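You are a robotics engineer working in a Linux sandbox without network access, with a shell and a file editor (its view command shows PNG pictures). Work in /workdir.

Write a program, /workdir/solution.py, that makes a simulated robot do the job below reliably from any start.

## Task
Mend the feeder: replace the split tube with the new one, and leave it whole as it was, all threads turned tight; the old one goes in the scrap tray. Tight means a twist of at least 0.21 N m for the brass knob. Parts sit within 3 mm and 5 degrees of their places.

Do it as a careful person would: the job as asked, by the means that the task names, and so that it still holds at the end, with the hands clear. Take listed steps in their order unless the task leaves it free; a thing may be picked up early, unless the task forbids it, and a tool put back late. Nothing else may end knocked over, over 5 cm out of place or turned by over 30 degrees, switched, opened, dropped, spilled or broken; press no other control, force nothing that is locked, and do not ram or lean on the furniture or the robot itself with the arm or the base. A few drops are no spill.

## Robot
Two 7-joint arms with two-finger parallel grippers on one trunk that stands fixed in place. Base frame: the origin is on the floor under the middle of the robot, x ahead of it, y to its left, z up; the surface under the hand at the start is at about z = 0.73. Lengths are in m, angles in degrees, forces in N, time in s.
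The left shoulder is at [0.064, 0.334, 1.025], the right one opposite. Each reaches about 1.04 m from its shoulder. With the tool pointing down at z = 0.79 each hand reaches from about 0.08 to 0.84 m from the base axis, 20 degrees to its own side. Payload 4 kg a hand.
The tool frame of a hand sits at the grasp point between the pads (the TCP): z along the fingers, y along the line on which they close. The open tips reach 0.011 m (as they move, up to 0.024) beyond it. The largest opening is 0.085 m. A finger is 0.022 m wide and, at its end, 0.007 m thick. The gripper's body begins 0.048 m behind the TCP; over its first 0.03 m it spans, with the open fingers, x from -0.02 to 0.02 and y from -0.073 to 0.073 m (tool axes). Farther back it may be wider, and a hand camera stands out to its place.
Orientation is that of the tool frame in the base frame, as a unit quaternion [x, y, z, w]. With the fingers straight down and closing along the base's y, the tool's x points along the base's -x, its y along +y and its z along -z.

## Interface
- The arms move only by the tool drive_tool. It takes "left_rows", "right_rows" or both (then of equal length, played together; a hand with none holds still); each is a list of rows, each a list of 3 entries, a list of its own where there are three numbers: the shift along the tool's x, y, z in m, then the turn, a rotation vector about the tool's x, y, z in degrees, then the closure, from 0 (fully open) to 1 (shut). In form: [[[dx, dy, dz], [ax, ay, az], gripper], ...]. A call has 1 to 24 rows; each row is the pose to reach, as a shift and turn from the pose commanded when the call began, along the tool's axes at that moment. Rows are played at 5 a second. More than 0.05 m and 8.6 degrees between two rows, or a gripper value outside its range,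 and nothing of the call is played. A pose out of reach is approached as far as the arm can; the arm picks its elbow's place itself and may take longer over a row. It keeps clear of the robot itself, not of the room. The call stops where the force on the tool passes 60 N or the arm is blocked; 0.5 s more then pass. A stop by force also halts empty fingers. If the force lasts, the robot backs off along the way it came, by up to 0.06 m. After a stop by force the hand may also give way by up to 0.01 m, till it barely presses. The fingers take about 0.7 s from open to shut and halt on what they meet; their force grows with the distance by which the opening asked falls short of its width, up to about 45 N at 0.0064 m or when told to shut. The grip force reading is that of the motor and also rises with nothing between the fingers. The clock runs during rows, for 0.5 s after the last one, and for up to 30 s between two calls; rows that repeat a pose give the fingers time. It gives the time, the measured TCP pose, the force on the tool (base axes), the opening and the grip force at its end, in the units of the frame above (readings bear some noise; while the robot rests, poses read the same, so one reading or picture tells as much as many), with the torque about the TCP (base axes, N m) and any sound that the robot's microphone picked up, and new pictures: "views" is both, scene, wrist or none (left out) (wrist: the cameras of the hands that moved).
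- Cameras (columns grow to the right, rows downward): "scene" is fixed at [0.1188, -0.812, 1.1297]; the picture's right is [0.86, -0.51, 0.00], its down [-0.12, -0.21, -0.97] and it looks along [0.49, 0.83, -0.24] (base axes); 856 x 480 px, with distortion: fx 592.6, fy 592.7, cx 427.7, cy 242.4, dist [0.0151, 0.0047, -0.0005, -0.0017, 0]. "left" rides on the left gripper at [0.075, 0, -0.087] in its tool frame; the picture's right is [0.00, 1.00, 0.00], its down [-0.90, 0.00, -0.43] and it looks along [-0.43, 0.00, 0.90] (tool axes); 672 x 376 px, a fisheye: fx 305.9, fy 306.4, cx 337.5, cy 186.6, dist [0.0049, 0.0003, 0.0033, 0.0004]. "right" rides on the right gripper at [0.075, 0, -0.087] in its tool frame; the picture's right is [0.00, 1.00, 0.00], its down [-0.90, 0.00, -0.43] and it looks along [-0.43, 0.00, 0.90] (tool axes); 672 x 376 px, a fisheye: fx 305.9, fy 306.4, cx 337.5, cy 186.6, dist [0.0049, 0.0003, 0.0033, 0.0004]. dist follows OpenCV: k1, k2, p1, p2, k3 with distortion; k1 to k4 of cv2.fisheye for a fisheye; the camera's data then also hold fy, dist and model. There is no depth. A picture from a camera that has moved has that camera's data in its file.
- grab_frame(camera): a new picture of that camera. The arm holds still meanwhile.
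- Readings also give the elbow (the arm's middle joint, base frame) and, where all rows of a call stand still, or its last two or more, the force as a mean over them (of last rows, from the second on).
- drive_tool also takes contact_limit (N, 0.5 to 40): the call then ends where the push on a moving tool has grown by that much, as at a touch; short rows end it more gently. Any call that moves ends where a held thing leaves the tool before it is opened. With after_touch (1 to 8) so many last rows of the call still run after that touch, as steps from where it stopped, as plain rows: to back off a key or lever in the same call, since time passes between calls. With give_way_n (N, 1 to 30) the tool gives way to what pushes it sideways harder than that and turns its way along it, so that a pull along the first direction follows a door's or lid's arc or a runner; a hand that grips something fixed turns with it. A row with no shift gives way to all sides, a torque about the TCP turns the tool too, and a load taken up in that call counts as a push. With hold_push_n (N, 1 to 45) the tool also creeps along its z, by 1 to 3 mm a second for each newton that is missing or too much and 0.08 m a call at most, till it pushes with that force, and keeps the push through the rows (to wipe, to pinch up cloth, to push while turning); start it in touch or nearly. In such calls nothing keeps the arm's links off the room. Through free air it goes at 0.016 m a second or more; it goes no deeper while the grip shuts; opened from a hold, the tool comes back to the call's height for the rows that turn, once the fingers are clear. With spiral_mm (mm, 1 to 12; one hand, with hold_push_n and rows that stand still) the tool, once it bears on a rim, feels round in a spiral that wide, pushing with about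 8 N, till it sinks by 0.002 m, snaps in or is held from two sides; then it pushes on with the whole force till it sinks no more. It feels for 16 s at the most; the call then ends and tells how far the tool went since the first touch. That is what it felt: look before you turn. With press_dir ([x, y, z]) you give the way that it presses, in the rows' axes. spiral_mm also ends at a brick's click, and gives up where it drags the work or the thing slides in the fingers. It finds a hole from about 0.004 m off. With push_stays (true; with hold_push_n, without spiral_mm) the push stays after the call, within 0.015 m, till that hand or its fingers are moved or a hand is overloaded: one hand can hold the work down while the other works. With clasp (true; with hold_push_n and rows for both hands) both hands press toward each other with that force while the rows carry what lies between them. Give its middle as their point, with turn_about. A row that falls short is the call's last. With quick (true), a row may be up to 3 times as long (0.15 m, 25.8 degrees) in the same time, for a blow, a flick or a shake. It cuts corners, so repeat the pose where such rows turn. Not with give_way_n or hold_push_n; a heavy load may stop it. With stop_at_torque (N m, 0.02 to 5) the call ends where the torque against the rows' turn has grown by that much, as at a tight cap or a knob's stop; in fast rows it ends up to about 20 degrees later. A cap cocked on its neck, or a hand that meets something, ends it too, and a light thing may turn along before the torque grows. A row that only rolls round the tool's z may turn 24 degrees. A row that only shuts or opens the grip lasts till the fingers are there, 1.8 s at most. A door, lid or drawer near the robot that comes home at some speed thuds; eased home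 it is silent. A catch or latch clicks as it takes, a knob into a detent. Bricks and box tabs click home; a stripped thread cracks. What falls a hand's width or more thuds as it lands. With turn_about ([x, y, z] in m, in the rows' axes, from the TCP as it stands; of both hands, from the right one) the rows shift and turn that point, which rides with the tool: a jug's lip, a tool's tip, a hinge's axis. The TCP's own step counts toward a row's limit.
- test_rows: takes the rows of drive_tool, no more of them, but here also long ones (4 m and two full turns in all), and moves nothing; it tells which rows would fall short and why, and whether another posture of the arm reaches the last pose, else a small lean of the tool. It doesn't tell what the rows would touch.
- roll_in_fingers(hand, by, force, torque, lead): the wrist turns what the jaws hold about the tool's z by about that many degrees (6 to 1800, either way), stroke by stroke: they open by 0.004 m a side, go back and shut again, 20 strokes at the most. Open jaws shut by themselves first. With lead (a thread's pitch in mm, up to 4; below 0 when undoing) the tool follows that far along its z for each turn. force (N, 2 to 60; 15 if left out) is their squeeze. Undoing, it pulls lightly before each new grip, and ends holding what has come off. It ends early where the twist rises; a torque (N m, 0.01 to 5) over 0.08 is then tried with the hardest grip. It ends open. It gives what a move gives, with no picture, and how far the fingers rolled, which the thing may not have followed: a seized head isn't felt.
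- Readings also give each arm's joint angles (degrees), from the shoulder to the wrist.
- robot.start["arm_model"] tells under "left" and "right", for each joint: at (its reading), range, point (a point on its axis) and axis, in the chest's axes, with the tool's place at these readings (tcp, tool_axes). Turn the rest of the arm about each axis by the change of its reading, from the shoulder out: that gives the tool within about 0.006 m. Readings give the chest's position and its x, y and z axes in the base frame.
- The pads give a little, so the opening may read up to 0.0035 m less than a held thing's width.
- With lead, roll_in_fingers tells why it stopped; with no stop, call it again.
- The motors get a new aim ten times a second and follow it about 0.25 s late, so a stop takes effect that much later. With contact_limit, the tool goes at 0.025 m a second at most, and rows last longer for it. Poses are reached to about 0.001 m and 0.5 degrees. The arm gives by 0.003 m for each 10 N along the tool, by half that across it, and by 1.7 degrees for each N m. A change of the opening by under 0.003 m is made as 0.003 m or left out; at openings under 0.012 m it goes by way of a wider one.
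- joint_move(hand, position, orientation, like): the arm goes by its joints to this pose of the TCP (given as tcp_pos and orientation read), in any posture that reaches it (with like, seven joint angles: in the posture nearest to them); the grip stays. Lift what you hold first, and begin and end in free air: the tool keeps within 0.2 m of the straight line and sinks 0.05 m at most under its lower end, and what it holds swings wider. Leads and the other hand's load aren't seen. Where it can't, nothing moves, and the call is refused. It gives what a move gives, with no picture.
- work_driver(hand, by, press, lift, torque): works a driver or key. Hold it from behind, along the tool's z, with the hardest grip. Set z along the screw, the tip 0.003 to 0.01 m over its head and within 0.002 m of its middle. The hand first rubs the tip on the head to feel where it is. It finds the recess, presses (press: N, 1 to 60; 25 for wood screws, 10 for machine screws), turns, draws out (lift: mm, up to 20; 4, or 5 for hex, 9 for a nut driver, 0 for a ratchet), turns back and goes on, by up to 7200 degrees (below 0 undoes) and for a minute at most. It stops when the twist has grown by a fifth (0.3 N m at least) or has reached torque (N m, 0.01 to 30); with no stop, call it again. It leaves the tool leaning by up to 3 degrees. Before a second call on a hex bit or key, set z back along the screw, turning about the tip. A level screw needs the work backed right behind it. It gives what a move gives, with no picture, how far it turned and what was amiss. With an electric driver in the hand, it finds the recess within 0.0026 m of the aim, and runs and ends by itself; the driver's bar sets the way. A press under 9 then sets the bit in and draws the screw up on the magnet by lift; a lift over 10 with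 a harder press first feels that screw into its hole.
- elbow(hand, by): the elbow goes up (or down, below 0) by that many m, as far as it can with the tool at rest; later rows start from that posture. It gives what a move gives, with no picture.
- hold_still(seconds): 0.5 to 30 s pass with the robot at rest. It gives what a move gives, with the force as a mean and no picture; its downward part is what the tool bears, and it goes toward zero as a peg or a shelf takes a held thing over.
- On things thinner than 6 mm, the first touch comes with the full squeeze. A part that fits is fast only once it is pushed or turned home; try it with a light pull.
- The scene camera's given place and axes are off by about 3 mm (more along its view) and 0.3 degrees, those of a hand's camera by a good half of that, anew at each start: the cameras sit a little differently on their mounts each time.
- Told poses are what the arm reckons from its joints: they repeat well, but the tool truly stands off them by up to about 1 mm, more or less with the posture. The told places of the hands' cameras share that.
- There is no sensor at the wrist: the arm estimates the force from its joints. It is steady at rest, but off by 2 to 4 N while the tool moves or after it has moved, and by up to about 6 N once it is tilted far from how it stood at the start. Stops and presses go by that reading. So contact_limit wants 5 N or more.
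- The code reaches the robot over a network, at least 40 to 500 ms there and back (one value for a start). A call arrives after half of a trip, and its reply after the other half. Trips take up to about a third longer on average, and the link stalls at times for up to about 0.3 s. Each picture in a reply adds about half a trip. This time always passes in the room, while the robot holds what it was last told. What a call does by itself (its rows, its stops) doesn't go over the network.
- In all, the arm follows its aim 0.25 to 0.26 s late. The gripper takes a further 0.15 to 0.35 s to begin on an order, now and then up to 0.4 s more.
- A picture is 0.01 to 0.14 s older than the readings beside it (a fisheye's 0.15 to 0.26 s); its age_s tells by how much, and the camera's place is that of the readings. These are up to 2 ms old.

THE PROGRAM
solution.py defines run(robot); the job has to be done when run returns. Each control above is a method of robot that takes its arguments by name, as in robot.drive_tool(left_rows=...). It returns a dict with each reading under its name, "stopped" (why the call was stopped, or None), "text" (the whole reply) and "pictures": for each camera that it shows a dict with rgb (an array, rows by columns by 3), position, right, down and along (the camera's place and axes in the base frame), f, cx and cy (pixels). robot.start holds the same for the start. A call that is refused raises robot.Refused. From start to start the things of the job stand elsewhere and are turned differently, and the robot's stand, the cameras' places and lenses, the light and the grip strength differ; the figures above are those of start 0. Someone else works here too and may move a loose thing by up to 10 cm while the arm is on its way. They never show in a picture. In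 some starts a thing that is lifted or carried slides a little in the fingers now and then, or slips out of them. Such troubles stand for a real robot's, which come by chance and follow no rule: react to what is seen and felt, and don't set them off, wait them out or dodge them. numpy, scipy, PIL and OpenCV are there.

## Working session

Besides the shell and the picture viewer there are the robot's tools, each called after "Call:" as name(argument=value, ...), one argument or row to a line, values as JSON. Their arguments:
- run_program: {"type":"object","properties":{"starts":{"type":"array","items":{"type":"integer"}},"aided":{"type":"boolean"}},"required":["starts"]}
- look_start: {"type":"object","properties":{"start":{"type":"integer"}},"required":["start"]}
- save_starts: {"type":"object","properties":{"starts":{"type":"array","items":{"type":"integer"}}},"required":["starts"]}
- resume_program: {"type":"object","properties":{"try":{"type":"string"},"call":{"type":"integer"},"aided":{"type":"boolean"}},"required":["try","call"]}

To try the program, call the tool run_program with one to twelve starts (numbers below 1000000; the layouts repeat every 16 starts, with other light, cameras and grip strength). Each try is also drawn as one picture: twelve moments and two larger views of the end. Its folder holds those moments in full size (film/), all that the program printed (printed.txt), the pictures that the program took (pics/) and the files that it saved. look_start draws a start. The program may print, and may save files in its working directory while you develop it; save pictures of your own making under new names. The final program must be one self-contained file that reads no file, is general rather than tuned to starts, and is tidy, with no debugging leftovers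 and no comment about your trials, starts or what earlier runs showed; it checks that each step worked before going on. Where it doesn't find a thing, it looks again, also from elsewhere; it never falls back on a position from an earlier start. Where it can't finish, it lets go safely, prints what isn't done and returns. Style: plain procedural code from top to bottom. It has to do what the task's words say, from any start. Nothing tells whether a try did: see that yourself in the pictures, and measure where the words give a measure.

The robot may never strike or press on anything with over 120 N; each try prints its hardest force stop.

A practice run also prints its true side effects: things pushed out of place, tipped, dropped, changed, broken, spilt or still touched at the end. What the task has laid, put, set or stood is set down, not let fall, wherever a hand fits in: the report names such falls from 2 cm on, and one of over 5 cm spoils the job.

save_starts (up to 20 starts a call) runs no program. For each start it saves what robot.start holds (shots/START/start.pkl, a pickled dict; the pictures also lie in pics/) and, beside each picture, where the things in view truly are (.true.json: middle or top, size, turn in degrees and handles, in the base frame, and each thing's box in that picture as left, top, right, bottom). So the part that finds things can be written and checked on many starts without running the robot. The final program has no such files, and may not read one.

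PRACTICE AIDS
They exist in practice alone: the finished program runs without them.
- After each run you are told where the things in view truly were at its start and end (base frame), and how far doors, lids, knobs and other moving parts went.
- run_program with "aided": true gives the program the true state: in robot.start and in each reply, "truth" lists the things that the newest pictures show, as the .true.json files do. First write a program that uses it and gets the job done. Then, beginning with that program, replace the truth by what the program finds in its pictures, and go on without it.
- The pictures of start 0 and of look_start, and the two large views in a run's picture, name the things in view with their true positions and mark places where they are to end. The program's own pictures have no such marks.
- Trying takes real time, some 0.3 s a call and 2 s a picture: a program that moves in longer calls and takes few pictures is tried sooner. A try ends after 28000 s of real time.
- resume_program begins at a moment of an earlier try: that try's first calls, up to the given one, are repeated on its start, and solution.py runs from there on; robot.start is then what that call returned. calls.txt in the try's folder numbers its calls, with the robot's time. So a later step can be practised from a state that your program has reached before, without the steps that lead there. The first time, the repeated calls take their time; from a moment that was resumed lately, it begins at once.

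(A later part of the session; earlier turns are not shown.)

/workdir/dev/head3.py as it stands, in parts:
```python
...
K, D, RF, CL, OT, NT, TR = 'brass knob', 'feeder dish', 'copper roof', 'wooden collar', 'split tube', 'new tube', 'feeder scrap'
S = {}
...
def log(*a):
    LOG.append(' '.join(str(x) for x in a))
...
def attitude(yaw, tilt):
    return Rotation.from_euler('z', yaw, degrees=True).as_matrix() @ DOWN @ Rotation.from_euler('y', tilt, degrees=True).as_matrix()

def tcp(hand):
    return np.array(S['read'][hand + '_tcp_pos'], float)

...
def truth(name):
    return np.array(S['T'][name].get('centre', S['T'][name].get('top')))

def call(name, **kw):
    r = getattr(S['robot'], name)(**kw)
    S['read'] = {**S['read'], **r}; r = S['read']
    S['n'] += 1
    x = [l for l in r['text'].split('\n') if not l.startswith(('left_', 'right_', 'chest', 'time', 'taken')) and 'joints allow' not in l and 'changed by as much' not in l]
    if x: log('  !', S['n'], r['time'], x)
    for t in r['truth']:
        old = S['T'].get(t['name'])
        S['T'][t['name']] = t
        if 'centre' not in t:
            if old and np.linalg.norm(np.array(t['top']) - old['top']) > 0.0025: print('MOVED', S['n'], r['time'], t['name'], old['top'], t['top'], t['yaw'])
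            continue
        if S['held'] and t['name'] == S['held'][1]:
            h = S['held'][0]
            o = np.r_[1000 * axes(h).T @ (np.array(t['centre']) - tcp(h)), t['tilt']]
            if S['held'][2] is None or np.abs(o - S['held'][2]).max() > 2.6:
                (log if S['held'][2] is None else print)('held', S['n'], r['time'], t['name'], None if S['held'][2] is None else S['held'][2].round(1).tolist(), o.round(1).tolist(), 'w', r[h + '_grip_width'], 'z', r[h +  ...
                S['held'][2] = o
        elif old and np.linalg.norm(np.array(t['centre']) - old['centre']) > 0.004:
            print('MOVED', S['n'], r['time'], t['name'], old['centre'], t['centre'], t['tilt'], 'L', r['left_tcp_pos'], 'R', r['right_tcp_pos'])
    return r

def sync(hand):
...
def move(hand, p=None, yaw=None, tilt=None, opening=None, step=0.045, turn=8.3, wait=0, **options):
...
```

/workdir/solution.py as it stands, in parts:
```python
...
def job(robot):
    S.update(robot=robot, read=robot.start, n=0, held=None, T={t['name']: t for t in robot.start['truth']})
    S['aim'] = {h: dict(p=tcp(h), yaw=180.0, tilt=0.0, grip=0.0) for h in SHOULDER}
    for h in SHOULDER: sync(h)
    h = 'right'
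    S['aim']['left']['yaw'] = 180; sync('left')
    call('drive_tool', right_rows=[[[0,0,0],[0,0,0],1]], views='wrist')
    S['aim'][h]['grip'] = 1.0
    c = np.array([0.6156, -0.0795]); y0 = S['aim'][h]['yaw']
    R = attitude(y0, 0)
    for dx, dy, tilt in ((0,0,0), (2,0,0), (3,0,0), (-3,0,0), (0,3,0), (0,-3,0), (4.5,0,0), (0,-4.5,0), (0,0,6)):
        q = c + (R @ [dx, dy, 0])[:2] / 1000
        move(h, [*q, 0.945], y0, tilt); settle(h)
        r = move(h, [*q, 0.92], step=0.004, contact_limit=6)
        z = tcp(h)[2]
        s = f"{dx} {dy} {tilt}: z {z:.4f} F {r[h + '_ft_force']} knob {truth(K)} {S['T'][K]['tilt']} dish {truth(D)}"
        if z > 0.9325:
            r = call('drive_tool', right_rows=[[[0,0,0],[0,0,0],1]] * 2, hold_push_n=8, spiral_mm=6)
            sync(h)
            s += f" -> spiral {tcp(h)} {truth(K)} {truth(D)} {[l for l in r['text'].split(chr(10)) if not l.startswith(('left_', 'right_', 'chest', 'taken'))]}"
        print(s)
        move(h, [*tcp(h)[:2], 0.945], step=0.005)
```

```bash
cd /workdir; grep "^0 3 0" runs/019_start20/printed.txt | cut -c170-; grep -h "down at" runs/01[57]_*/log.txt | awk '{k=$1" "$2; v=$5; if(!(k in lo)||v<lo[k])lo[k]=v; if(!(k in hi)||v>hi[k])hi[k]=v; n[k]++; if($6!="True")f[k]++} END{for(k in n)print k,n[k],lo[k],hi[k],f[k]+0}'; python3 - <<'E'
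t=open('dev/head3.py').read()+'''    h = 'right'
    S['aim']['left']['yaw'] = 180; sync('left')
    S['aim'][h]['grip'] = 1.0
    for rows in ([[[0,0,-0.05],[0,0,0],1]], [[[0,0,-0.05],[0,0,0],1],[[0.4,0,0.2],[0,0,0],1]], [[[0,0,0],[0,0,170],1],[[0,0,0],[0,0,340],1]]):
        r = robot.test_rows(right_rows=rows); print({k: v for k, v in r.items() if k != 'truth'})
    call('drive_tool', right_rows=[[[0,0,0],[0,0,0],1]], views='wrist')
    c = np.array([0.6146, -0.081]); y0 = S['aim'][h]['yaw']
    R = attitude(y0, 0)
    for dx, dy, tilt in ((3,0,0), (0,4,0), (6,0,0), (0,-8,0), (0,0,6), (0,0,-10)):
        q = c + (R @ [dx, dy, 0])[:2] / 1000
        move(h, [*q, 0.86], y0, 40 + tilt)
        S['held'] = [h, NT, None]
        r = move(h, [*q, 0.815], step=0.004, contact_limit=6)
        s = f"{dx} {dy} {tilt}: z {tcp(h)[2]:.4f} tube {truth(NT)} {S['T'][NT]['tilt']}"
        move(h, opening=0.085, wait=3); S['held'] = None
        s += f" -> {truth(NT)} {S['T'][NT]['tilt']} dish {truth(D)}"
        print(s)
        move(h, [*truth(NT)[:2], 0.825], y0, 40); move(h, opening=0); S['held'] = [h, NT, None]; move(h, [*c, 0.86], step=0.01)
'''
t=t.replace("print('MOVED'","log('MOVED'").replace("(log if S['held'][2] is None else print)","log")
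open('solution.py','w').write(t)
E
```

```text
819] ['time: 354.0', "right joints allow a turn about the tool's z of: [190.0, -200.0]", 'the right tool went since the first touch: [0.0012, 0.0069, -0.0001]']
brass knob 18 -0.4 4.8 0
wooden collar 25 -1.1 1.2 0
copper roof 25 -0.9 1.1 0
split tube 14 -0.8 1.8 0
new tube 14 -0.8 0.9 0
```

Call:
resume_program(
  try="017_start20",
  call=122,
  aided=true,
)

```text
start 20: the program ran to its end; ended at 277 s after 40 calls; force stops 0; side effects: feeder tube is still touched; picture: runs/020_start20/film.png
truly, at the start (base frame, m): feeder dish middle [0.615, -0.081, 0.819], turned -164.0 degrees; new tube middle [0.794, -0.117, 0.78], turned 178.0 degrees; copper roof middle [0.615, -0.081, 0.875], turned -164.0 degrees; brass knob middle [0.615, -0.081, 0.909], turned -164.0 degrees; split tube middle [0.615, -0.081, 0.79], turned -164.0 degrees; feeder scrap top [0.73, 0.3, 0.734], turned -90.0 degrees
truly, at the end (base frame, m): feeder dish middle [0.615, -0.081, 0.819], turned -164.0 degrees; new tube middle [0.615, -0.082, 0.825], turned -143.0 degrees; wooden collar middle [0.51, 0.079, 0.741], turned -146.0 degrees; copper roof middle [0.41, -0.08, 0.751], turned -144.0 degrees; brass knob middle [0.52, -0.241, 0.743], turned 179.0 degrees; split tube middle [0.731, 0.3, 0.784], turned -135.0 degrees; feeder scrap top [0.73, 0.3, 0.734], turned -90.0 degrees; bird feeder leaflet middle [0.963, -0.009, 0.863], turned -85.0 degrees; scrap tray middle [0.73, 0.3, 0.747], turned -90.0 degrees
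{'stopped': None, 'text': 'every row is in reach', 'every row is in reach': '', 'pictures': {}}
{'stopped': None, 'text': 'right hand would fall short: row 2 (row 2: joint 4 at its end (1 is at the shoulder); short by 0.101 m and 0.0 degrees; no clear posture reaches the last pose from here)', 'right hand would fall short': 'row 2 (row 2: joint 4 at its end (1 is at the shoulder); short by 0.101 m and 0.0 degrees; no clear posture reaches the last pose from here)', 'pictures': {}}
{'stopped': None, 'text': 'right hand would fall short: row 2 (row 2: joint 7 at its end (1 is at the shoulder); short by 0.002 m and 43.0 degrees; another posture of the arm reaches the last pose)', 'right hand would fall short': 'row 2 (row 2: joint 7 at its end (1 is at the shoulder); short by 0.002 m and 43.0 degrees; another posture of the arm reaches the last pose)', 'pictures': {}}
3 0 0: z 0.8260 tube [ 0.615 -0.079  0.79 ] 0 -> [ 0.615 -0.079  0.79 ] 0 dish [ 0.615 -0.081  0.819]
0 4 0: z 0.8253 tube [ 0.616 -0.081  0.79 ] 0 -> [ 0.616 -0.081  0.79 ] 0 dish [ 0.615 -0.081  0.819]
6 0 0: z 0.8264 tube [ 0.617 -0.078  0.791] 3 -> [ 0.616 -0.08   0.79 ] 0 dish [ 0.615 -0.081  0.819]
0 -8 0: z 0.8352 tube [ 0.611 -0.079  0.8  ] 0 -> [ 0.616 -0.081  0.79 ] 0 dish [ 0.615 -0.081  0.819]
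0 0 6: z 0.8411 tube [ 0.616 -0.079  0.806] 5 -> [ 0.614 -0.081  0.79 ] 0 dish [ 0.615 -0.081  0.819]
0 0 -10: z 0.8480 tube [ 0.612 -0.085  0.813] 10 -> [ 0.616 -0.08   0.79 ] 0 dish [ 0.615 -0.081  0.819]
```

```bash
cd /workdir; ls; ls dev; ls runs | tail -30 | tr '\n' ' '; cat dev/aided3.py
```

```text
dev
pics
runs
shots
solution.py
start0
aided1.py
aided2.py
aided3.py
cal.pkl
cam.py
col.py
colours.pkl
e1.py
e10.py
e2.py
e3.py
e4.py
e5.py
e6.py
e7.py
e8.py
e9.py
head3.py
label.py
lib0.py
lib1.py
mont.py
pal.py
stats.py
t1.py
t2.py
top.py
util.py
vis.py
vt.py
zoom.py
015_start5 015_start7 015_start9 016_start0 016_start1 016_start10 016_start11 016_start2 016_start3 016_start4 016_start5 016_start6 016_start7 016_start8 016_start9 017_start16 017_start18 017_start19 017_start20 017_start21 017_start22 017_start23 017_start24 017_start26 017_start27 017_start29 017_start31 018_start20 019_start20 020_start20 import numpy as np, cv2, pickle
from scipy.spatial.transform import Rotation

TABLE = 0.73
SHOULDER = {'left': np.array([0.064, 0.334]), 'right': np.array([0.064, -0.334])}
DOWN = np.diag([-1.0, 1.0, -1.0])
LEAN = 40.0
PITCH = 0.00125
K, D, RF, CL, OT, NT, TR = 'brass knob', 'feeder dish', 'copper roof', 'wooden collar', 'split tube', 'new tube', 'feeder scrap'
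S = {}
LOG = []
def log(*a):
    LOG.append(' '.join(str(x) for x in a))
class Trouble(Exception): pass

def attitude(yaw, tilt):
    return Rotation.from_euler('z', yaw, degrees=True).as_matrix() @ DOWN @ Rotation.from_euler('y', tilt, degrees=True).as_matrix()

def tcp(hand):
    return np.array(S['read'][hand + '_tcp_pos'], float)

def axes(hand):
    return Rotation.from_quat(S['read'][hand + '_orientation']).as_matrix()

def truth(name):
    return np.array(S['T'][name].get('centre', S['T'][name].get('top')))

def call(name, **kw):
    r = getattr(S['robot'], name)(**kw)
    S['read'] = {**S['read'], **r}; r = S['read']
    S['n'] += 1
    x = [l for l in r['text'].split('\n') if not l.startswith(('left_', 'right_', 'chest', 'time', 'taken')) and 'joints allow' not in l and 'changed by as much' not in l]
    if x: log('  !', S['n'], r['time'], x)
    for t in r['truth']:
        old = S['T'].get(t['name'])
        S['T'][t['name']] = t
        if 'centre' not in t:
            if old and np.linalg.norm(np.array(t['top']) - old['top']) > 0.0025: print('MOVED', S['n'], r['time'], t['name'], old['top'], t['top'], t['yaw'])
            continue
        if S['held'] and t['name'] == S['held'][1]:
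            h = S['held'][0]
            o = np.r_[1000 * axes(h).T @ (np.array(t['centre']) - tcp(h)), t['tilt']]
            if S['held'][2] is None or np.abs(o - S['held'][2]).max() > 2.6:
                (log if S['held'][2] is None else print)('held', S['n'], r['time'], t['name'], None if S['held'][2] is None else S['held'][2].round(1).tolist(), o.round(1).tolist(), 'w', r[h + '_grip_width'], 'z', r[h + '_tcp_pos'][2])
                S['held'][2] = o
        elif old and np.linalg.norm(np.array(t['centre']) - old['centre']) > 0.004:
            print('MOVED', S['n'], r['time'], t['name'], old['centre'], t['centre'], t['tilt'], 'L', r['left_tcp_pos'], 'R', r['right_tcp_pos'])
    return r

def sync(hand):
    aim = S['aim'][hand]
    R = axes(hand)
    yaw = np.degrees(np.arctan2(-R[0, 1], R[1, 1]))
    aim['yaw'] += (yaw - aim['yaw'] + 180) % 360 - 180
    aim['tilt'] = float(np.degrees(np.arctan2(R[2, 0], -R[2, 2])))
    aim['p'] = tcp(hand)
    aim['R'] = R

def move(hand, p=None, yaw=None, tilt=None, opening=None, step=0.045, turn=8.3, wait=0, **options):
    aim = S['aim'][hand]
    a = np.r_[aim['p'], aim['yaw'], aim['tilt']]
    b = np.r_[aim['p'] if p is None else p, aim['yaw'] if yaw is None else yaw, aim['tilt'] if tilt is None else tilt]
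    if opening is not None:
        aim['grip'] = float(np.clip(1 - opening / 0.085, 0, 1))
    n = max(1, int(np.ceil(max(np.linalg.norm(b[:3] - a[:3]) / step, np.hypot(*(b[3:] - a[3:])) / turn))))
    path = [a + (b - a) * (i + 1) / n for i in range(n)] + [b] * wait
    for k in range(0, len(path), 20):
        frame = aim['R']
        rows = []
        for q in path[k:k + 20]:
            if turn > 8.6:
                rot = [0.0, 0.0, aim['yaw'] - q[3]]
                R = frame @ Rotation.from_rotvec(rot, degrees=True).as_matrix()
            else:
                R = attitude(q[3], q[4])
                rot = Rotation.from_matrix(frame.T @ R).as_rotvec(degrees=True).tolist()
            rows.append([(frame.T @ (q[:3] - aim['p'])).tolist(), rot, aim['grip']])
        r = call('drive_tool', **{hand + '_rows': rows}, **options)
        aim.update(p=q[:3], yaw=q[3], tilt=q[4], R=R)
        if r['stopped']:
            sync(hand)
            if 'contact_limit' not in options: raise Trouble(r['stopped'])
            return r
        if np.linalg.norm(tcp(hand) - aim['p']) > 0.008 or 'out of reach' in r['text']:
            raise Trouble(f"{hand} not arrived {aim['p'].round(3)} {tcp(hand)} {r[hand + '_joint angles']} {r['text'][:300]}")
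    return r

def settle(hand):
    aim = S['aim'][hand]
    goal = aim['p'].copy()
    errs = []
    for _ in range(3):
        off = goal - tcp(hand)
        errs.append((off * 1000).round(1).tolist())
        if np.linalg.norm(off[:2]) < 0.0005: break
        move(hand, aim['p'] + 0.7 * off)
        aim['p'] = goal.copy()
    log('  settle', errs, ((goal - tcp(hand)) * 1000).round(1).tolist(), Rotation.from_matrix(attitude(aim['yaw'], aim['tilt']).T @ axes(hand)).as_rotvec(degrees=True).round(1).tolist())

def look(hand, tag):
    r = call('grab_frame', camera=hand)
    log('look', tag, S['n'], r['time'], r[hand + '_joint angles'])
    pickle.dump(dict(pic=r['pictures'][hand], hand=hand, p=tcp(hand), R=axes(hand), w=r[hand + '_grip_width'], T=dict(S['T'])), open(tag + '.pkl', 'wb'))

RNG = np.random.default_rng()
def off(p, d):
    return p + RNG.uniform(-d, d, 2)

def easy_yaw(hand, xy):
    d = xy[:2] - SHOULDER[hand]
    return 180 + np.degrees(np.arctan2(d[1], d[0]))

def rest_place(hand):
    return np.array([0.55, 0.38 if hand == 'left' else -0.38, 1.15])

def rest(hand):
    p = S['aim'][hand]['p']
    if p[2] < 0.97: move(hand, [p[0], p[1], 0.97])
    move(hand, rest_place(hand), 180, 25, opening=0.085)
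    q = np.array(S['read'][hand + '_joint angles'])
    if q[1] < 0 or q[5] < 0 or abs(q[2]) > 70 or abs(q[4]) > 70:
        log('reset', q)
        reset(hand)

def reset(h):
    try:
        call('joint_move', hand=h, position=rest_place(h).tolist(), orientation=Rotation.from_matrix(attitude(180, 25)).as_quat().tolist(), like=[0, 15, 0, 70, 0, 70, 0])
    except S['robot'].Refused as e:
        raise Trouble('refused ' + str(e))
    S['aim'][h]['yaw'] = 180
    sync(h)

def lean_yaw(hand, xy):
    d = np.linalg.norm(xy[:2] - SHOULDER[hand])
    return easy_yaw(hand, xy) + (-1 if hand == 'left' else 1) * np.clip((0.8 - d) * 200, 0, 50)

def nearest(*places):
    return min(SHOULDER, key=lambda h: max(np.linalg.norm(p[:2] - SHOULDER[h]) for p in places))

def grip(hand, name):
    r = move(hand, opening=0)
    S['held'] = [hand, name, None]
    log(name, 'gripped', r[hand + '_grip_width'], r[hand + '_grasp_force'], r['time'])

def lower(hand, xy, z, name, opening):
    move(hand, [*xy, z + 0.015])
    r = move(hand, [*xy, z - 0.008], step=0.004, contact_limit=6)
    log(name, 'down at', round(1000 * (tcp(hand)[2] - z), 1), bool(r['stopped']), r['time'])
    S['held'] = None
    move(hand, opening=opening)

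def run(robot):
    try:
        job(robot)
    except Trouble as e:
        print('TROUBLE', S['n'], e)
        for h in SHOULDER: look(h, 'trouble_' + h)
    finally:
        open('log.txt', 'w').write('\n'.join(LOG))

def job(robot):
    S.update(robot=robot, read=robot.start, n=0, held=None, T={t['name']: t for t in robot.start['truth']})
    S['aim'] = {h: dict(p=tcp(h), yaw=180.0, tilt=0.0, grip=0.0) for h in SHOULDER}
    for h in sorted(SHOULDER, key=lambda h: -abs(tcp(h)[1])):
        reset(h)
    for h in SHOULDER:
        look(h, 'survey_' + h)
    c = truth(D)[:2]
    h = nearest(c)
    y0 = easy_yaw(h, c)
    move(h, [*off(c, 0.02), 0.99], y0, 0); look(h, 'feeder0')
    c = truth(D)[:2]
    move(h, [*off(c, 0.003), 0.955], y0, 0); look(h, 'feeder1')
    move(h, yaw=y0 + 120, turn=23); look(h, 'feeder2')
    move(h, yaw=y0 - 145, turn=23); look(h, 'feeder3')
    c = truth(D)[:2]
    move(h, [*c, 0.9225], opening=0.046, step=0.02); settle(h); look(h, 'feeder4')
    z = 0.9225
    for k in range(12):
        move(h, opening=0)
        z += PITCH * 290 / 360
        move(h, [*c, z], y0 + 145, turn=23)
        if k >= 7:
            before = tcp(h)[2]; S['held'] = [h, K, None]
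            move(h, [*c, z + 0.004])
            log('pull', tcp(h)[2] - before)
            if tcp(h)[2] - before > 0.0018: break
            move(h, [*c, z])
        move(h, opening=0.046)
        move(h, yaw=y0 - 145, turn=23)
    move(h, [*c, 0.955], step=0.01)
    move(h, yaw=y0, turn=23); look(h, 'knob_up')
    taken = [(c, 0.11), (truth(NT)[:2], 0.07), (truth(TR)[:2], 0.11)]
    spots = {}
    for name, r in ((RF, 0.07), (K, 0.05), (CL, 0.055)):
        G = np.array([[x, y] for x in np.arange(0.39, 0.6, 0.01) for y in np.arange(-0.5, 0.5, 0.01)])
        ok = np.all([np.linalg.norm(G - q, axis=1) > r + rr + 0.025 for q, rr in taken], axis=0) & (np.linalg.norm(G - SHOULDER[h], axis=1) < 0.62)
        G = G[ok]
        spots[name] = G[np.argmin(np.linalg.norm(G - c, axis=1))]
        taken.append((spots[name], r))
    log(h, c, spots)
    ZT = {K: 0.7565, RF: 0.782, CL: 0.762}; ZF = {K: 0.9225, RF: 0.906, CL: 0.864}; UP = {K: 0.955, RF: 0.972, CL: 0.955}; OP = {K: 0.046, RF: 0.046, CL: 0.078}
    for name in (K, RF, CL):
        tag = name[-4:]
        if name != K:
            move(h, [*c, 0.955], y0, opening=0.085); look(h, tag + '_on')
            c = truth(D)[:2]
            move(h, [*c, ZF[name]], opening=OP[name], step=0.02); settle(h)
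            grip(h, name)
            move(h, [*c, UP[name]], step=0.01); look(h, tag + '_up')
        q = spots[name]
        move(h, [*q, UP[name]], easy_yaw(h, q))
        lower(h, q, ZT[name], name, OP[name])
        move(h, [*q, 0.955])
    g = nearest(c, truth(TR))
    if g != h: rest(h)
    move(g, [*off(c, 0.005), 1.0], lean_yaw(g, c), LEAN, opening=0.085); look(g, 'old0')
    c = truth(D)[:2]
    move(g, [*c, 0.90]); look(g, 'old1')
    move(g, [*c, 0.825], step=0.02); settle(g)
    grip(g, OT)
    move(g, [*c, 1.005], step=0.02); look(g, 'old_up')
    q = truth(TR)[:2]
    move(g, [*(q - [0.08, 0]), 1.005], lean_yaw(g, q)); look(g, 'old_tray')
    q = truth(TR)[:2]
    move(g, [*q, 1.005])
    lower(g, q, 0.819, OT, 0.085)
    move(g, [*q, 0.97]); look(g, 'old_parked')
    n = truth(NT)[:2]
    f = nearest(c, n)
    if f != g: rest(g)
    move(f, [*off(n, 0.02), 0.98], lean_yaw(f, n), LEAN, opening=0.085); look(f, 'new0')
    n = truth(NT)[:2]
    move(f, [*off(n, 0.003), 0.88]); look(f, 'new1')
    n = truth(NT)[:2]
    move(f, [*n, 0.88]); move(f, [*n, 0.815], step=0.02); settle(f); look(f, 'new_at')
    grip(f, NT); look(f, 'new_held')
    move(f, [*n, 1.005]); look(f, 'new_up')
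    move(f, [*c, 1.005], lean_yaw(f, c)); look(f, 'new_over')
    c = truth(D)[:2]
    move(f, [*c, 1.005]); move(f, [*c, 0.86], step=0.02); look(f, 'new_low')
    lower(f, c, 0.825, NT, 0.085)
    move(f, [*c, 0.92]); look(f, 'new_seated')
    rest(f)
    move(h, [*c, 0.96], y0, 0); move(h, [*c, 0.935]); look(h, 'rod')
    move(h, [*c, 0.96])
    for name in (CL, RF, K):
        tag = name[-4:]
        q = spots[name]
        move(h, [*off(q, 0.03), 0.955], easy_yaw(h, q), opening=0.085); look(h, tag + '_far')
        q = truth(name)[:2]
        move(h, [*off(q, 0.003), ZT[name] + 0.045]); look(h, tag + '_near')
        q = truth(name)[:2]
        move(h, [*q, ZT[name] + 0.04])
        move(h, [*q, ZT[name]], opening=OP[name], step=0.02); settle(h); look(h, tag + '_at')
        grip(h, name); look(h, tag + '_held')
        move(h, [*q, UP[name]])
        c = truth(D)[:2]
        move(h, [*c, UP[name]], y0); settle(h); look(h, tag + '_over')
        if name != K:
            r = move(h, [*c, UP[name] - 0.035], step=0.004, contact_limit=6)
            log('enter', bool(r['stopped']), tcp(h))
            if r['stopped']: raise Trouble('missed the rod with ' + name)
            lower(h, c, ZF[name], name, OP[name])
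            move(h, [*c, 0.955]); look(h, tag + '_seated')
    move(h, yaw=y0 + 145, turn=23); settle(h)
    r = move(h, [*c, 0.92], step=0.004, contact_limit=6)
    log('enter', bool(r['stopped']), tcp(h))
    S['held'] = None
    z = tcp(h)[2] - 0.001
    for k in range(7):
        z -= PITCH * 290 / 360
        r = move(h, [*c, z], y0 - 145, turn=23)
        move(h, opening=0.046)
        move(h, yaw=y0 + 145 if k < 6 else y0 + 60, turn=23)
        move(h, opening=0)
    r = call('roll_in_fingers', hand=h, by=360, force=40, torque=0.35, lead=1.25)
    sync(h)
    move(h, [*c, 0.96], opening=0.085); look(h, 'done')
    rest(h)
    print('end', S['read']['time'], S['n'])
```

```bash
cd /workdir; cat dev/vis.py; cat dev/vt.py; cat dev/t1.py; cat dev/t2.py; cat dev/mont.py
```

```text
import numpy as np, cv2
from scipy.optimize import minimize
from scipy.spatial.transform import Rotation
TABLE = 0.73
UP = np.array([0.0, 0.0, 1.0])

# Colours as (log R/G, log G/B, log G), relative to the table top.
PALETTE = {
    'table': [(-0.02, -0.04, 0.08), (0.02, 0.03, -0.08), (0.08, 0.07, -0.42), (0.11, 0.11, -0.75)],
    'paper': [(-0.1, -0.22, 0.1), (-0.1, -0.25, -0.4)],
    'dark': [(-0.08, -0.2, -1.2), (-0.05, -0.15, -2.0), (0.0, -0.05, -2.8), (0.2, 0.1, -2.3)],
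    'dish': [(-0.22, -0.1, -0.75), (-0.33, -0.11, -1.0), (-0.3, -0.08, -1.4), (-0.42, -0.09, -1.8)],
    'new tube': [(-0.12, 0.3, -0.35), (-0.2, 0.55, -0.65), (-0.27, 0.7, -0.9), (-0.45, 0.75, -1.25), (-0.3, 0.35, -1.4)],
    'bore': [(0.0, 0.18, -0.6), (0.02, 0.25, -1.0), (0.05, 0.25, -1.6)],
    'split tube': [(0.01, 0.0, -0.8), (0.08, 0.0, -1.15), (0.15, 0.05, -1.6)],
    'roof': [(0.2, 0.26, -0.08), (0.31, 0.3, -0.3), (0.42, 0.31, -0.53), (0.52, 0.36, -0.78), (0.61, 0.45, -1.1), (0.72, 0.56, -1.5)],
    'collar': [(0.18, 0.17, -0.24), (0.24, 0.18, -0.37), (0.29, 0.18, -0.57), (0.33, 0.21, -0.85), (0.4, 0.3, -1.2)],
    'knob': [(0.04, 0.3, -0.05), (0.1, 0.48, -0.22), (0.23, 0.61, -0.6), (0.33, 0.76, -0.8), (0.4, 0.9, -1.1), (0.17, 0.65, -1.2)],
    'tray': [(0.57, -0.05, -0.7), (0.75, -0.09, -1.0), (0.96, -0.03, -1.45), (1.15, 0.03, -1.85)],
}

def project(view, points):
    d = (np.asarray(points, float) - view['position']) @ view['axes']
    r = np.hypot(d[..., 0], d[..., 1]) + 1e-9
    t = np.arctan2(r, d[..., 2])
    k = view['dist']
    s = t * (1 + t**2 * (k[0] + t**2 * (k[1] + t**2 * (k[2] + t**2 * k[3])))) / r
    return d[..., :2] * s[..., None] * view['focal'] + view['middle']

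def hull(pixels):
    return cv2.convexHull(np.int32(np.round(pixels.reshape(-1, 2) * 16)))

def tip_reach(width):
    return 0.0245 - 0.0135 * ((width - 0.012) / 0.073) ** 2

def make_view(pic, p, R, width):
    view = dict(position=np.array(pic['position']), axes=np.column_stack([pic['right'], pic['down'], pic['along']]),
                dist=pic['dist'], focal=np.array([pic['f'], pic['fy']]), middle=np.array([pic['cx'], pic['cy']]), tcp=p, tool=R, rgb=pic['rgb'])
    rgb = np.log(cv2.GaussianBlur(pic['rgb'].astype(np.float32), (0, 0), 0.7) + 8)
    colour = np.dstack([rgb[..., 0] - rgb[..., 1], rgb[..., 1] - rgb[..., 2], rgb[..., 1]])
    rows, cols = np.indices(colour.shape[:2])
    seen = np.uint8(np.hypot(cols - pic['cx'], rows - pic['cy']) < 1.07 * pic['f'])
    tip = tip_reach(width)
    for side in (-1, 1):
        a = width / 2
        finger = [[x, side * y, z] for x in (-0.0125, 0.0125) for y in (a - 0.001, a + 0.009) for z in (tip + 0.001, tip - 0.04)]
        link = [[x, side * y, z] for x in (-0.02, 0.019) for y, z in ((a - 0.001, tip - 0.04), (a + 0.014, tip - 0.028), (a + 0.034, tip - 0.043), (0.07, -0.06), (0.004, -0.06))]
        for shape in (finger, link):
            cv2.fillConvexPoly(seen, hull(project(view, p + np.array(shape) @ R.T)), 0, shift=4)
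    wood = colour[(seen > 0) & (abs(colour[..., 0] - 0.12) < 0.12) & (abs(colour[..., 1] - 0.25) < 0.17) & (abs(cols - pic['cx']) < 250)]
    wood = wood[wood[:, 2] > np.percentile(wood[:, 2], 80) - 0.3]
    colour = (colour - np.median(wood, axis=0)) * np.float32([1, 1, 0.3])
    view['light'] = np.minimum(np.exp(colour[..., 2] / 0.3), 0.9)
    far = {}
    for name, samples in PALETTE.items():
        far[name] = np.sqrt(np.min([((colour - np.float32(s) * np.float32([1, 1, 0.3])) ** 2).sum(-1) for s in samples], axis=0))
    nearest = np.min(list(far.values()), axis=0)
    like = {name: np.exp((nearest - d) / 0.025) for name, d in far.items()}
    total = sum(like.values())
    view['is'] = {name: l / total * seen for name, l in like.items()}
    view['seen'] = seen
    return view

# Outlines as (radius, height over the foot), and the colours that belong to each.
TUBE = [(0.028, 0.0), (0.028, 0.05), (0.0275, 0.097), (0.024, 0.1)]
SHAPES = {
    'dish': ([(0.078, 0.0), (0.08, 0.025)], ['dish']),
    'new tube': (TUBE, ['new tube', 'bore', 'dark']),
    'split tube': (TUBE, ['split tube', 'dark']),
    'bore': ([(0.024, 0.0)], ['bore', 'dark', 'split tube', 'new tube']),
    'roof': ([(0.07, 0.0), (0.07, 0.002), (0.014, 0.042)], ['roof', 'collar', 'knob']),
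    'collar': ([(0.02, 0.0), (0.0285, 0.008), (0.0285, 0.022)], ['collar', 'roof', 'dark']),
    'knob': ([(0.0148, 0.0), (0.0148, 0.016), (0.0135, 0.019), (0.01, 0.023), (0.005, 0.0263), (0.001, 0.027)], ['knob']),
}

def height(part):
    return SHAPES[part][0][-1][1]

def surface(part, centre, axis, grow=0.0):
    a = np.cross(axis, [1.0, 0.0, 0.0] if abs(axis[0]) < 0.9 else [0.0, 1.0, 0.0])
    a /= np.linalg.norm(a)
    angles = np.linspace(0, 2 * np.pi, 40, endpoint=False)[:, None]
    ring = np.cos(angles) * a + np.sin(angles) * np.cross(axis, a)
    return np.vstack([centre + (z - height(part) / 2) * axis + (r + grow) * ring for r, z in SHAPES[part][0]])

def inside(image, outline):
    """Sum of an image within an outline, and the outline's area."""
    low = np.maximum(outline.min(axis=(0, 1)) // 16, 0)
    high = outline.max(axis=(0, 1)) // 16 + 2
    part = image[low[1]:max(high[1], 0), low[0]:max(high[0], 0)]
    if part.size == 0:
        return 0.0
    mask = cv2.fillConvexPoly(np.zeros(part.shape, np.uint8), outline - low * 16, 1, shift=4)
    return float(np.sum(part, where=mask > 0))

def evidence(view, part):
    key = 'for ' + part
    if key not in view:
        own = sum(view['is'][c] for c in SHAPES[part][1])
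        view[key] = np.float32(1.3 * own - 0.3 * view['seen'] - 0.7 * (view['is']['table'] + view['is']['paper']))
    return view[key]

def match(part, views, centre, axis):
    points = surface(part, centre, axis)
    return sum(inside(evidence(v, part), hull(project(v, points))) for v in views)

def fit(part, views, centre, axis, shifts, turns=(), step=0.004):
    basis = np.array([np.r_[s, 0, 0, 0] for s in shifts] + [np.r_[0, 0, 0, t] * 30 for t in turns], float)
    def pose(x):
        twist = x @ basis
        return centre + twist[:3], Rotation.from_rotvec(twist[3:]).apply(axis)
    x = np.zeros(len(basis))
    for size in (step, step / 3):
        result = minimize(lambda x: -match(part, views, *pose(x)), x, method='Nelder-Mead',
                          options=dict(initial_simplex=x + size * np.vstack([np.zeros(len(x)), np.eye(len(x))]), xatol=5e-5, fatol=2, maxfev=80 * len(x)))
        x = result.x
    return (*pose(x), -result.fun)

def sample(image, pixels):
    pixels = np.float32(pixels).reshape(1, -1, 2)
    return cv2.remap(np.float32(image), pixels[..., 0], pixels[..., 1], cv2.INTER_LINEAR, borderMode=cv2.BORDER_REPLICATE)[0]

def mount_error(views):
    """Where the camera truly sits on its hand, from the outline of the open fingers."""
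    light = np.max([v['light'] for v in views], axis=0)
    view = views[0]
    corners = np.array([[0.011, 0.0495, 0.005], [0.011, 0.0495, 0.011], [0.011, 0.0425, 0.011], [-0.011, 0.0425, 0.011], [-0.011, 0.0425, -0.02]])
    edges = np.stack([a + np.linspace(0.15, 0.85, 8)[:, None] * (b - a) for a, b in zip(corners, corners[1:])])
    def contrast(shift, depths):
        total = 0.0
        for side in (-1, 1):
            pixels = project(view, view['tcp'] + (edges * [1, side, 1] - shift) @ view['tool'].T)
            along = pixels[:, -1:] - pixels[:, :1]
            out = side * along[..., ::-1] * [-1, 1] / np.linalg.norm(along, axis=-1, keepdims=True)
            total += sum(np.mean(sample(light, pixels + d * out) - sample(light, pixels - d * out)) for d in depths)
        return total / len(depths) / 2
    grid = np.mgrid[-3:4, -3:4, -3:4].reshape(3, -1).T * 0.002
    shift = max(grid, key=lambda s: contrast(s, (2, 5)))
    for depths in ((1, 2, 3, 5), (0.7, 1.5)):
        shift = minimize(lambda s: -contrast(s, depths), shift, method='Nelder-Mead',
                         options=dict(initial_simplex=shift + 0.001 * np.vstack([np.zeros(3), np.eye(3)]), xatol=2e-5)).x
    return shift, contrast(shift, (3,))
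import sys, glob, time, pickle; sys.path.insert(0,'/workdir/dev')
from vis import *
from mont import mont
def L(f): return pickle.load(open(f,'rb'))
def V(f):
    d=L(f); v=make_view(d['pic'],d['p'],d['R'],d['w']); v['T']=d['T']; return v
COL={'table':(230,230,230),'paper':(150,150,255),'dark':(30,30,30),'dish':(0,200,200),'new tube':(0,200,0),'bore':(0,90,0),'split tube':(130,130,130),'roof':(255,120,0),'collar':(255,0,255),'knob':(255,255,0),'tray':(255,0,0)}
def paint(v):
    im=sum(v['is'][k][...,None]*np.array(c) for k,c in COL.items())
    return np.uint8(np.where(v['seen'][...,None]>0,im,np.minimum(255,v['rgb']*1.5+40)))
X,Y,Z=np.eye(3)
def overlay(v,part,c,a,size=300,half=None,cls=False):
    uv=project(v,surface(part,c,a)); m=(uv.max(0)+uv.min(0))/2; half=half or max(20,0.65*(uv.max(0)-uv.min(0)).max()); k=size/2/half
    M=np.array([[k,0,size/2-k*m[0]],[0,k,size/2-k*m[1]]])
    im=cv2.warpAffine(paint(v) if cls else v['rgb'],M,(size,size),flags=cv2.INTER_LINEAR)
    cv2.polylines(im,[hull(uv*k+M[:,2])],True,(0,0,255),1,cv2.LINE_AA,4)
    return im
from vt import *
X,Y,Z=np.eye(3)
N={'knob':'brass knob','collar':'wooden collar','roof':'copper roof','dish':'feeder dish','new tube':'new tube'}
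for run in sorted(glob.glob('runs/017_*')):
    A=[];B=[];zs=[]; t0=time.time()
    for t in ('feeder1','feeder2','feeder3','feeder0','feeder4'):
        v=V(f'{run}/{t}.pkl'); c=np.array(v['T']['copper roof']['centre'])
        p,_,s=fit('roof',[v],c+[0.002,0.002,0],UP,np.eye(3))
        A.append(np.c_[np.eye(2),v['tool'][:2,:2]]); B.append(p[:2]); zs.append(p[2]-0.875)
    A=np.vstack(A);B=np.hstack(B); x=np.linalg.lstsq(A[:6],B[:6],rcond=None)[0]
    e=np.r_[x[2:],-np.mean(zs[:3])]
    print(run[-2:],'c',((x[:2]-c[:2])*1e3).round(1),'e',(e*1e3).round(1),'res',((B-A@x)*1e3).round(1),'z',(np.array(zs)*1e3).round(1),round(time.time()-t0,1))
    s=''
    for t,part in (('roof_on','roof'),('llar_on','collar'),('llar_on','dish'),('rod','dish'),('llar_far','collar'),('llar_near','collar'),('llar_at','collar'),('llar_over','dish'),('roof_near','roof'),('knob_far','knob'),('knob_near','knob'),('knob_at','knob')):
        try: d=L(f'{run}/{t}.pkl')
        except: continue
        d['pic']['position']=d['pic']['position']-d['R']@e
        v=make_view(d['pic'],d['p'],d['R'],d['w']); c=np.array(d['T'][N[part]]['centre'])
        if part=='dish': c[2]=0.7425
        p,_,_=fit(part,[v],c+[0.002,0.002,0],UP,[X,Y])
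        s+=f" {t[:1]}{t[-4:]}/{part[:1]} {(d['R'].T@(p-c)*1e3)[0]:.1f},{(d['R'].T@(p-c)*1e3)[1]:.1f}"
    print('     ',s)
from vt import *
import re
N={'knob':'brass knob','collar':'wooden collar','roof':'copper roof','dish':'feeder dish','new tube':'new tube'}
E=[]; CAL={}
for run in sorted(glob.glob('runs/01[57]_*')):
    h=L(f'{run}/feeder0.pkl')['hand']
    vs=[V(f'{run}/{t}.pkl') for t in ('survey_'+h,'feeder0')]
    e,q=mount_error(vs); E.append(e); CAL[run,h]=e
    o='left' if h=='right' else 'right'
    CAL[run,o]=mount_error([V(f'{run}/survey_{o}.pkl')])[0]; E.append(CAL[run,o])
    s=f"{run[-2:]} e {(e*1e3).round(1)} {q:.2f} single {((mount_error(vs[:1])[0]-e)*1e3).round(1)}"
    for t,part,dz in (('knob_up','knob',0.0135),('roof_up','roof',0.031),('llar_up','collar',0.021),('roof_over','roof',0.031)):
        try: d=L(f'{run}/{t}.pkl')
        except: continue
        d['pic']['position']=d['pic']['position']+d['R']@e
        v=make_view(d['pic'],d['p'],d['R'],d['w'])
        p,u,_=fit(part,[v],d['p']+dz*d['R'][:,2],UP,d['R'].T[:2])
        o=d['R'].T@(p-d['p'])*1e3; tr=d['R'].T@(np.array(d['T'][N[part]]['centre'])-d['p'])*1e3
        s+=f" | {t[:1]}{t[-2:]} {o[0]-tr[0]:.1f},{o[1]:.1f}"
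    d=L(f'{run}/feeder1.pkl'); d['pic']['position']=d['pic']['position']+d['R']@e; v=make_view(d['pic'],d['p'],d['R'],d['w']); c=np.array(d['T'][N['roof']]['centre'])
    s+=f" | roof {(d['R'].T@(fit('roof',[v],c,UP,np.eye(3))[0]-c)*1e3).round(1)}"
    print(s)
print(np.mean(E,0)*1e3,np.std(E,0)*1e3); pickle.dump(CAL,open('dev/cal.pkl','wb'))
import sys, pickle, numpy as np
from PIL import Image
def load(f):
    if f.endswith('.pkl'): return Image.fromarray(pickle.load(open(f,'rb'))['pic']['rgb'])
    return Image.open(f).convert('RGB')
def mont(ims, cols, out='/workdir/pics/z.png', scale=1.0):
    ims=[Image.fromarray(i) if isinstance(i,np.ndarray) else i for i in ims]
    ims=[i.resize((int(i.width*scale),int(i.height*scale)),Image.LANCZOS) for i in ims]
    w=max(i.width for i in ims); h=max(i.height for i in ims)
    W=Image.new('RGB',(w*cols,h*((len(ims)+cols-1)//cols)))
    for k,i in enumerate(ims): W.paste(i,((k%cols)*w,(k//cols)*h))
    W.save(out)
if __name__=='__main__':
    mont([load(f) for f in sys.argv[3:]], int(sys.argv[1]), scale=float(sys.argv[2]))
```

View /workdir/start0/pics/000_scene.png

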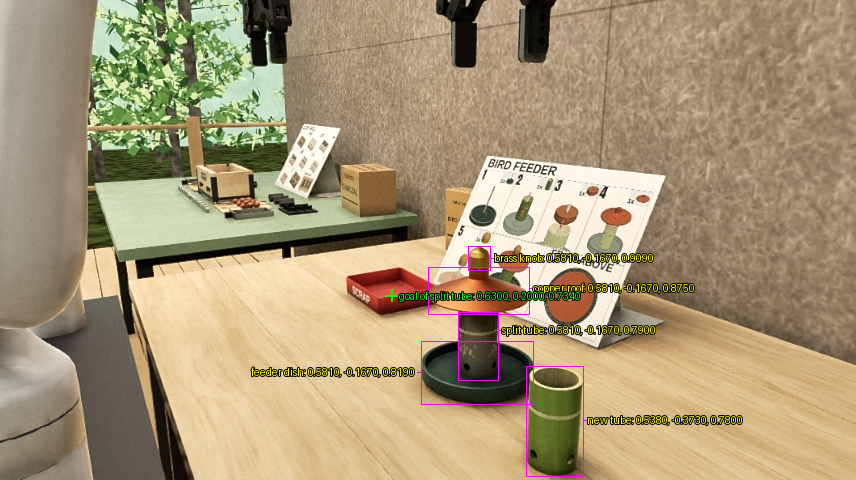

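```bash
cd /workdir; ls runs/017_start20 | tr '\n' ' '; R=runs/017_start20; python3 dev/mont.py 3 0.8 $R/survey_left.pkl $R/survey_right.pkl $R/feeder0.pkl $R/feeder1.pkl $R/roof_on.pkl $R/llar_on.pkl $R/old0.pkl $R/old_tray.pkl $R/new0.pkl $R/new_over.pkl $R/new_seated.pkl $R/rod.pkl; cat shots/0/*.true.json 2>/dev/null | head -c 2500; ls shots/0 shots/0/*
```

```text
calls.txt done.pkl feeder0.pkl feeder1.pkl feeder2.pkl feeder3.pkl feeder4.pkl film film.png knob_at.pkl knob_far.pkl knob_held.pkl knob_near.pkl knob_over.pkl knob_up.pkl llar_at.pkl llar_far.pkl llar_held.pkl llar_near.pkl llar_on.pkl llar_over.pkl llar_seated.pkl llar_up.pkl log.txt new0.pkl new1.pkl new_at.pkl new_held.pkl new_low.pkl new_over.pkl new_seated.pkl new_up.pkl old0.pkl old1.pkl old_parked.pkl old_tray.pkl old_up.pkl pics printed.txt rod.pkl roof_at.pkl roof_far.pkl roof_held.pkl roof_near.pkl roof_on.pkl roof_over.pkl roof_seated.pkl roof_up.pkl solution.py survey_left.pkl survey_right.pkl shots/0/start.pkl

shots/0:
pics
start.pkl

shots/0/pics:
000_left.json
000_left.png
000_left.true.json
000_right.json
000_right.png
000_right.true.json
000_scene.json
000_scene.png
000_scene.true.json
```

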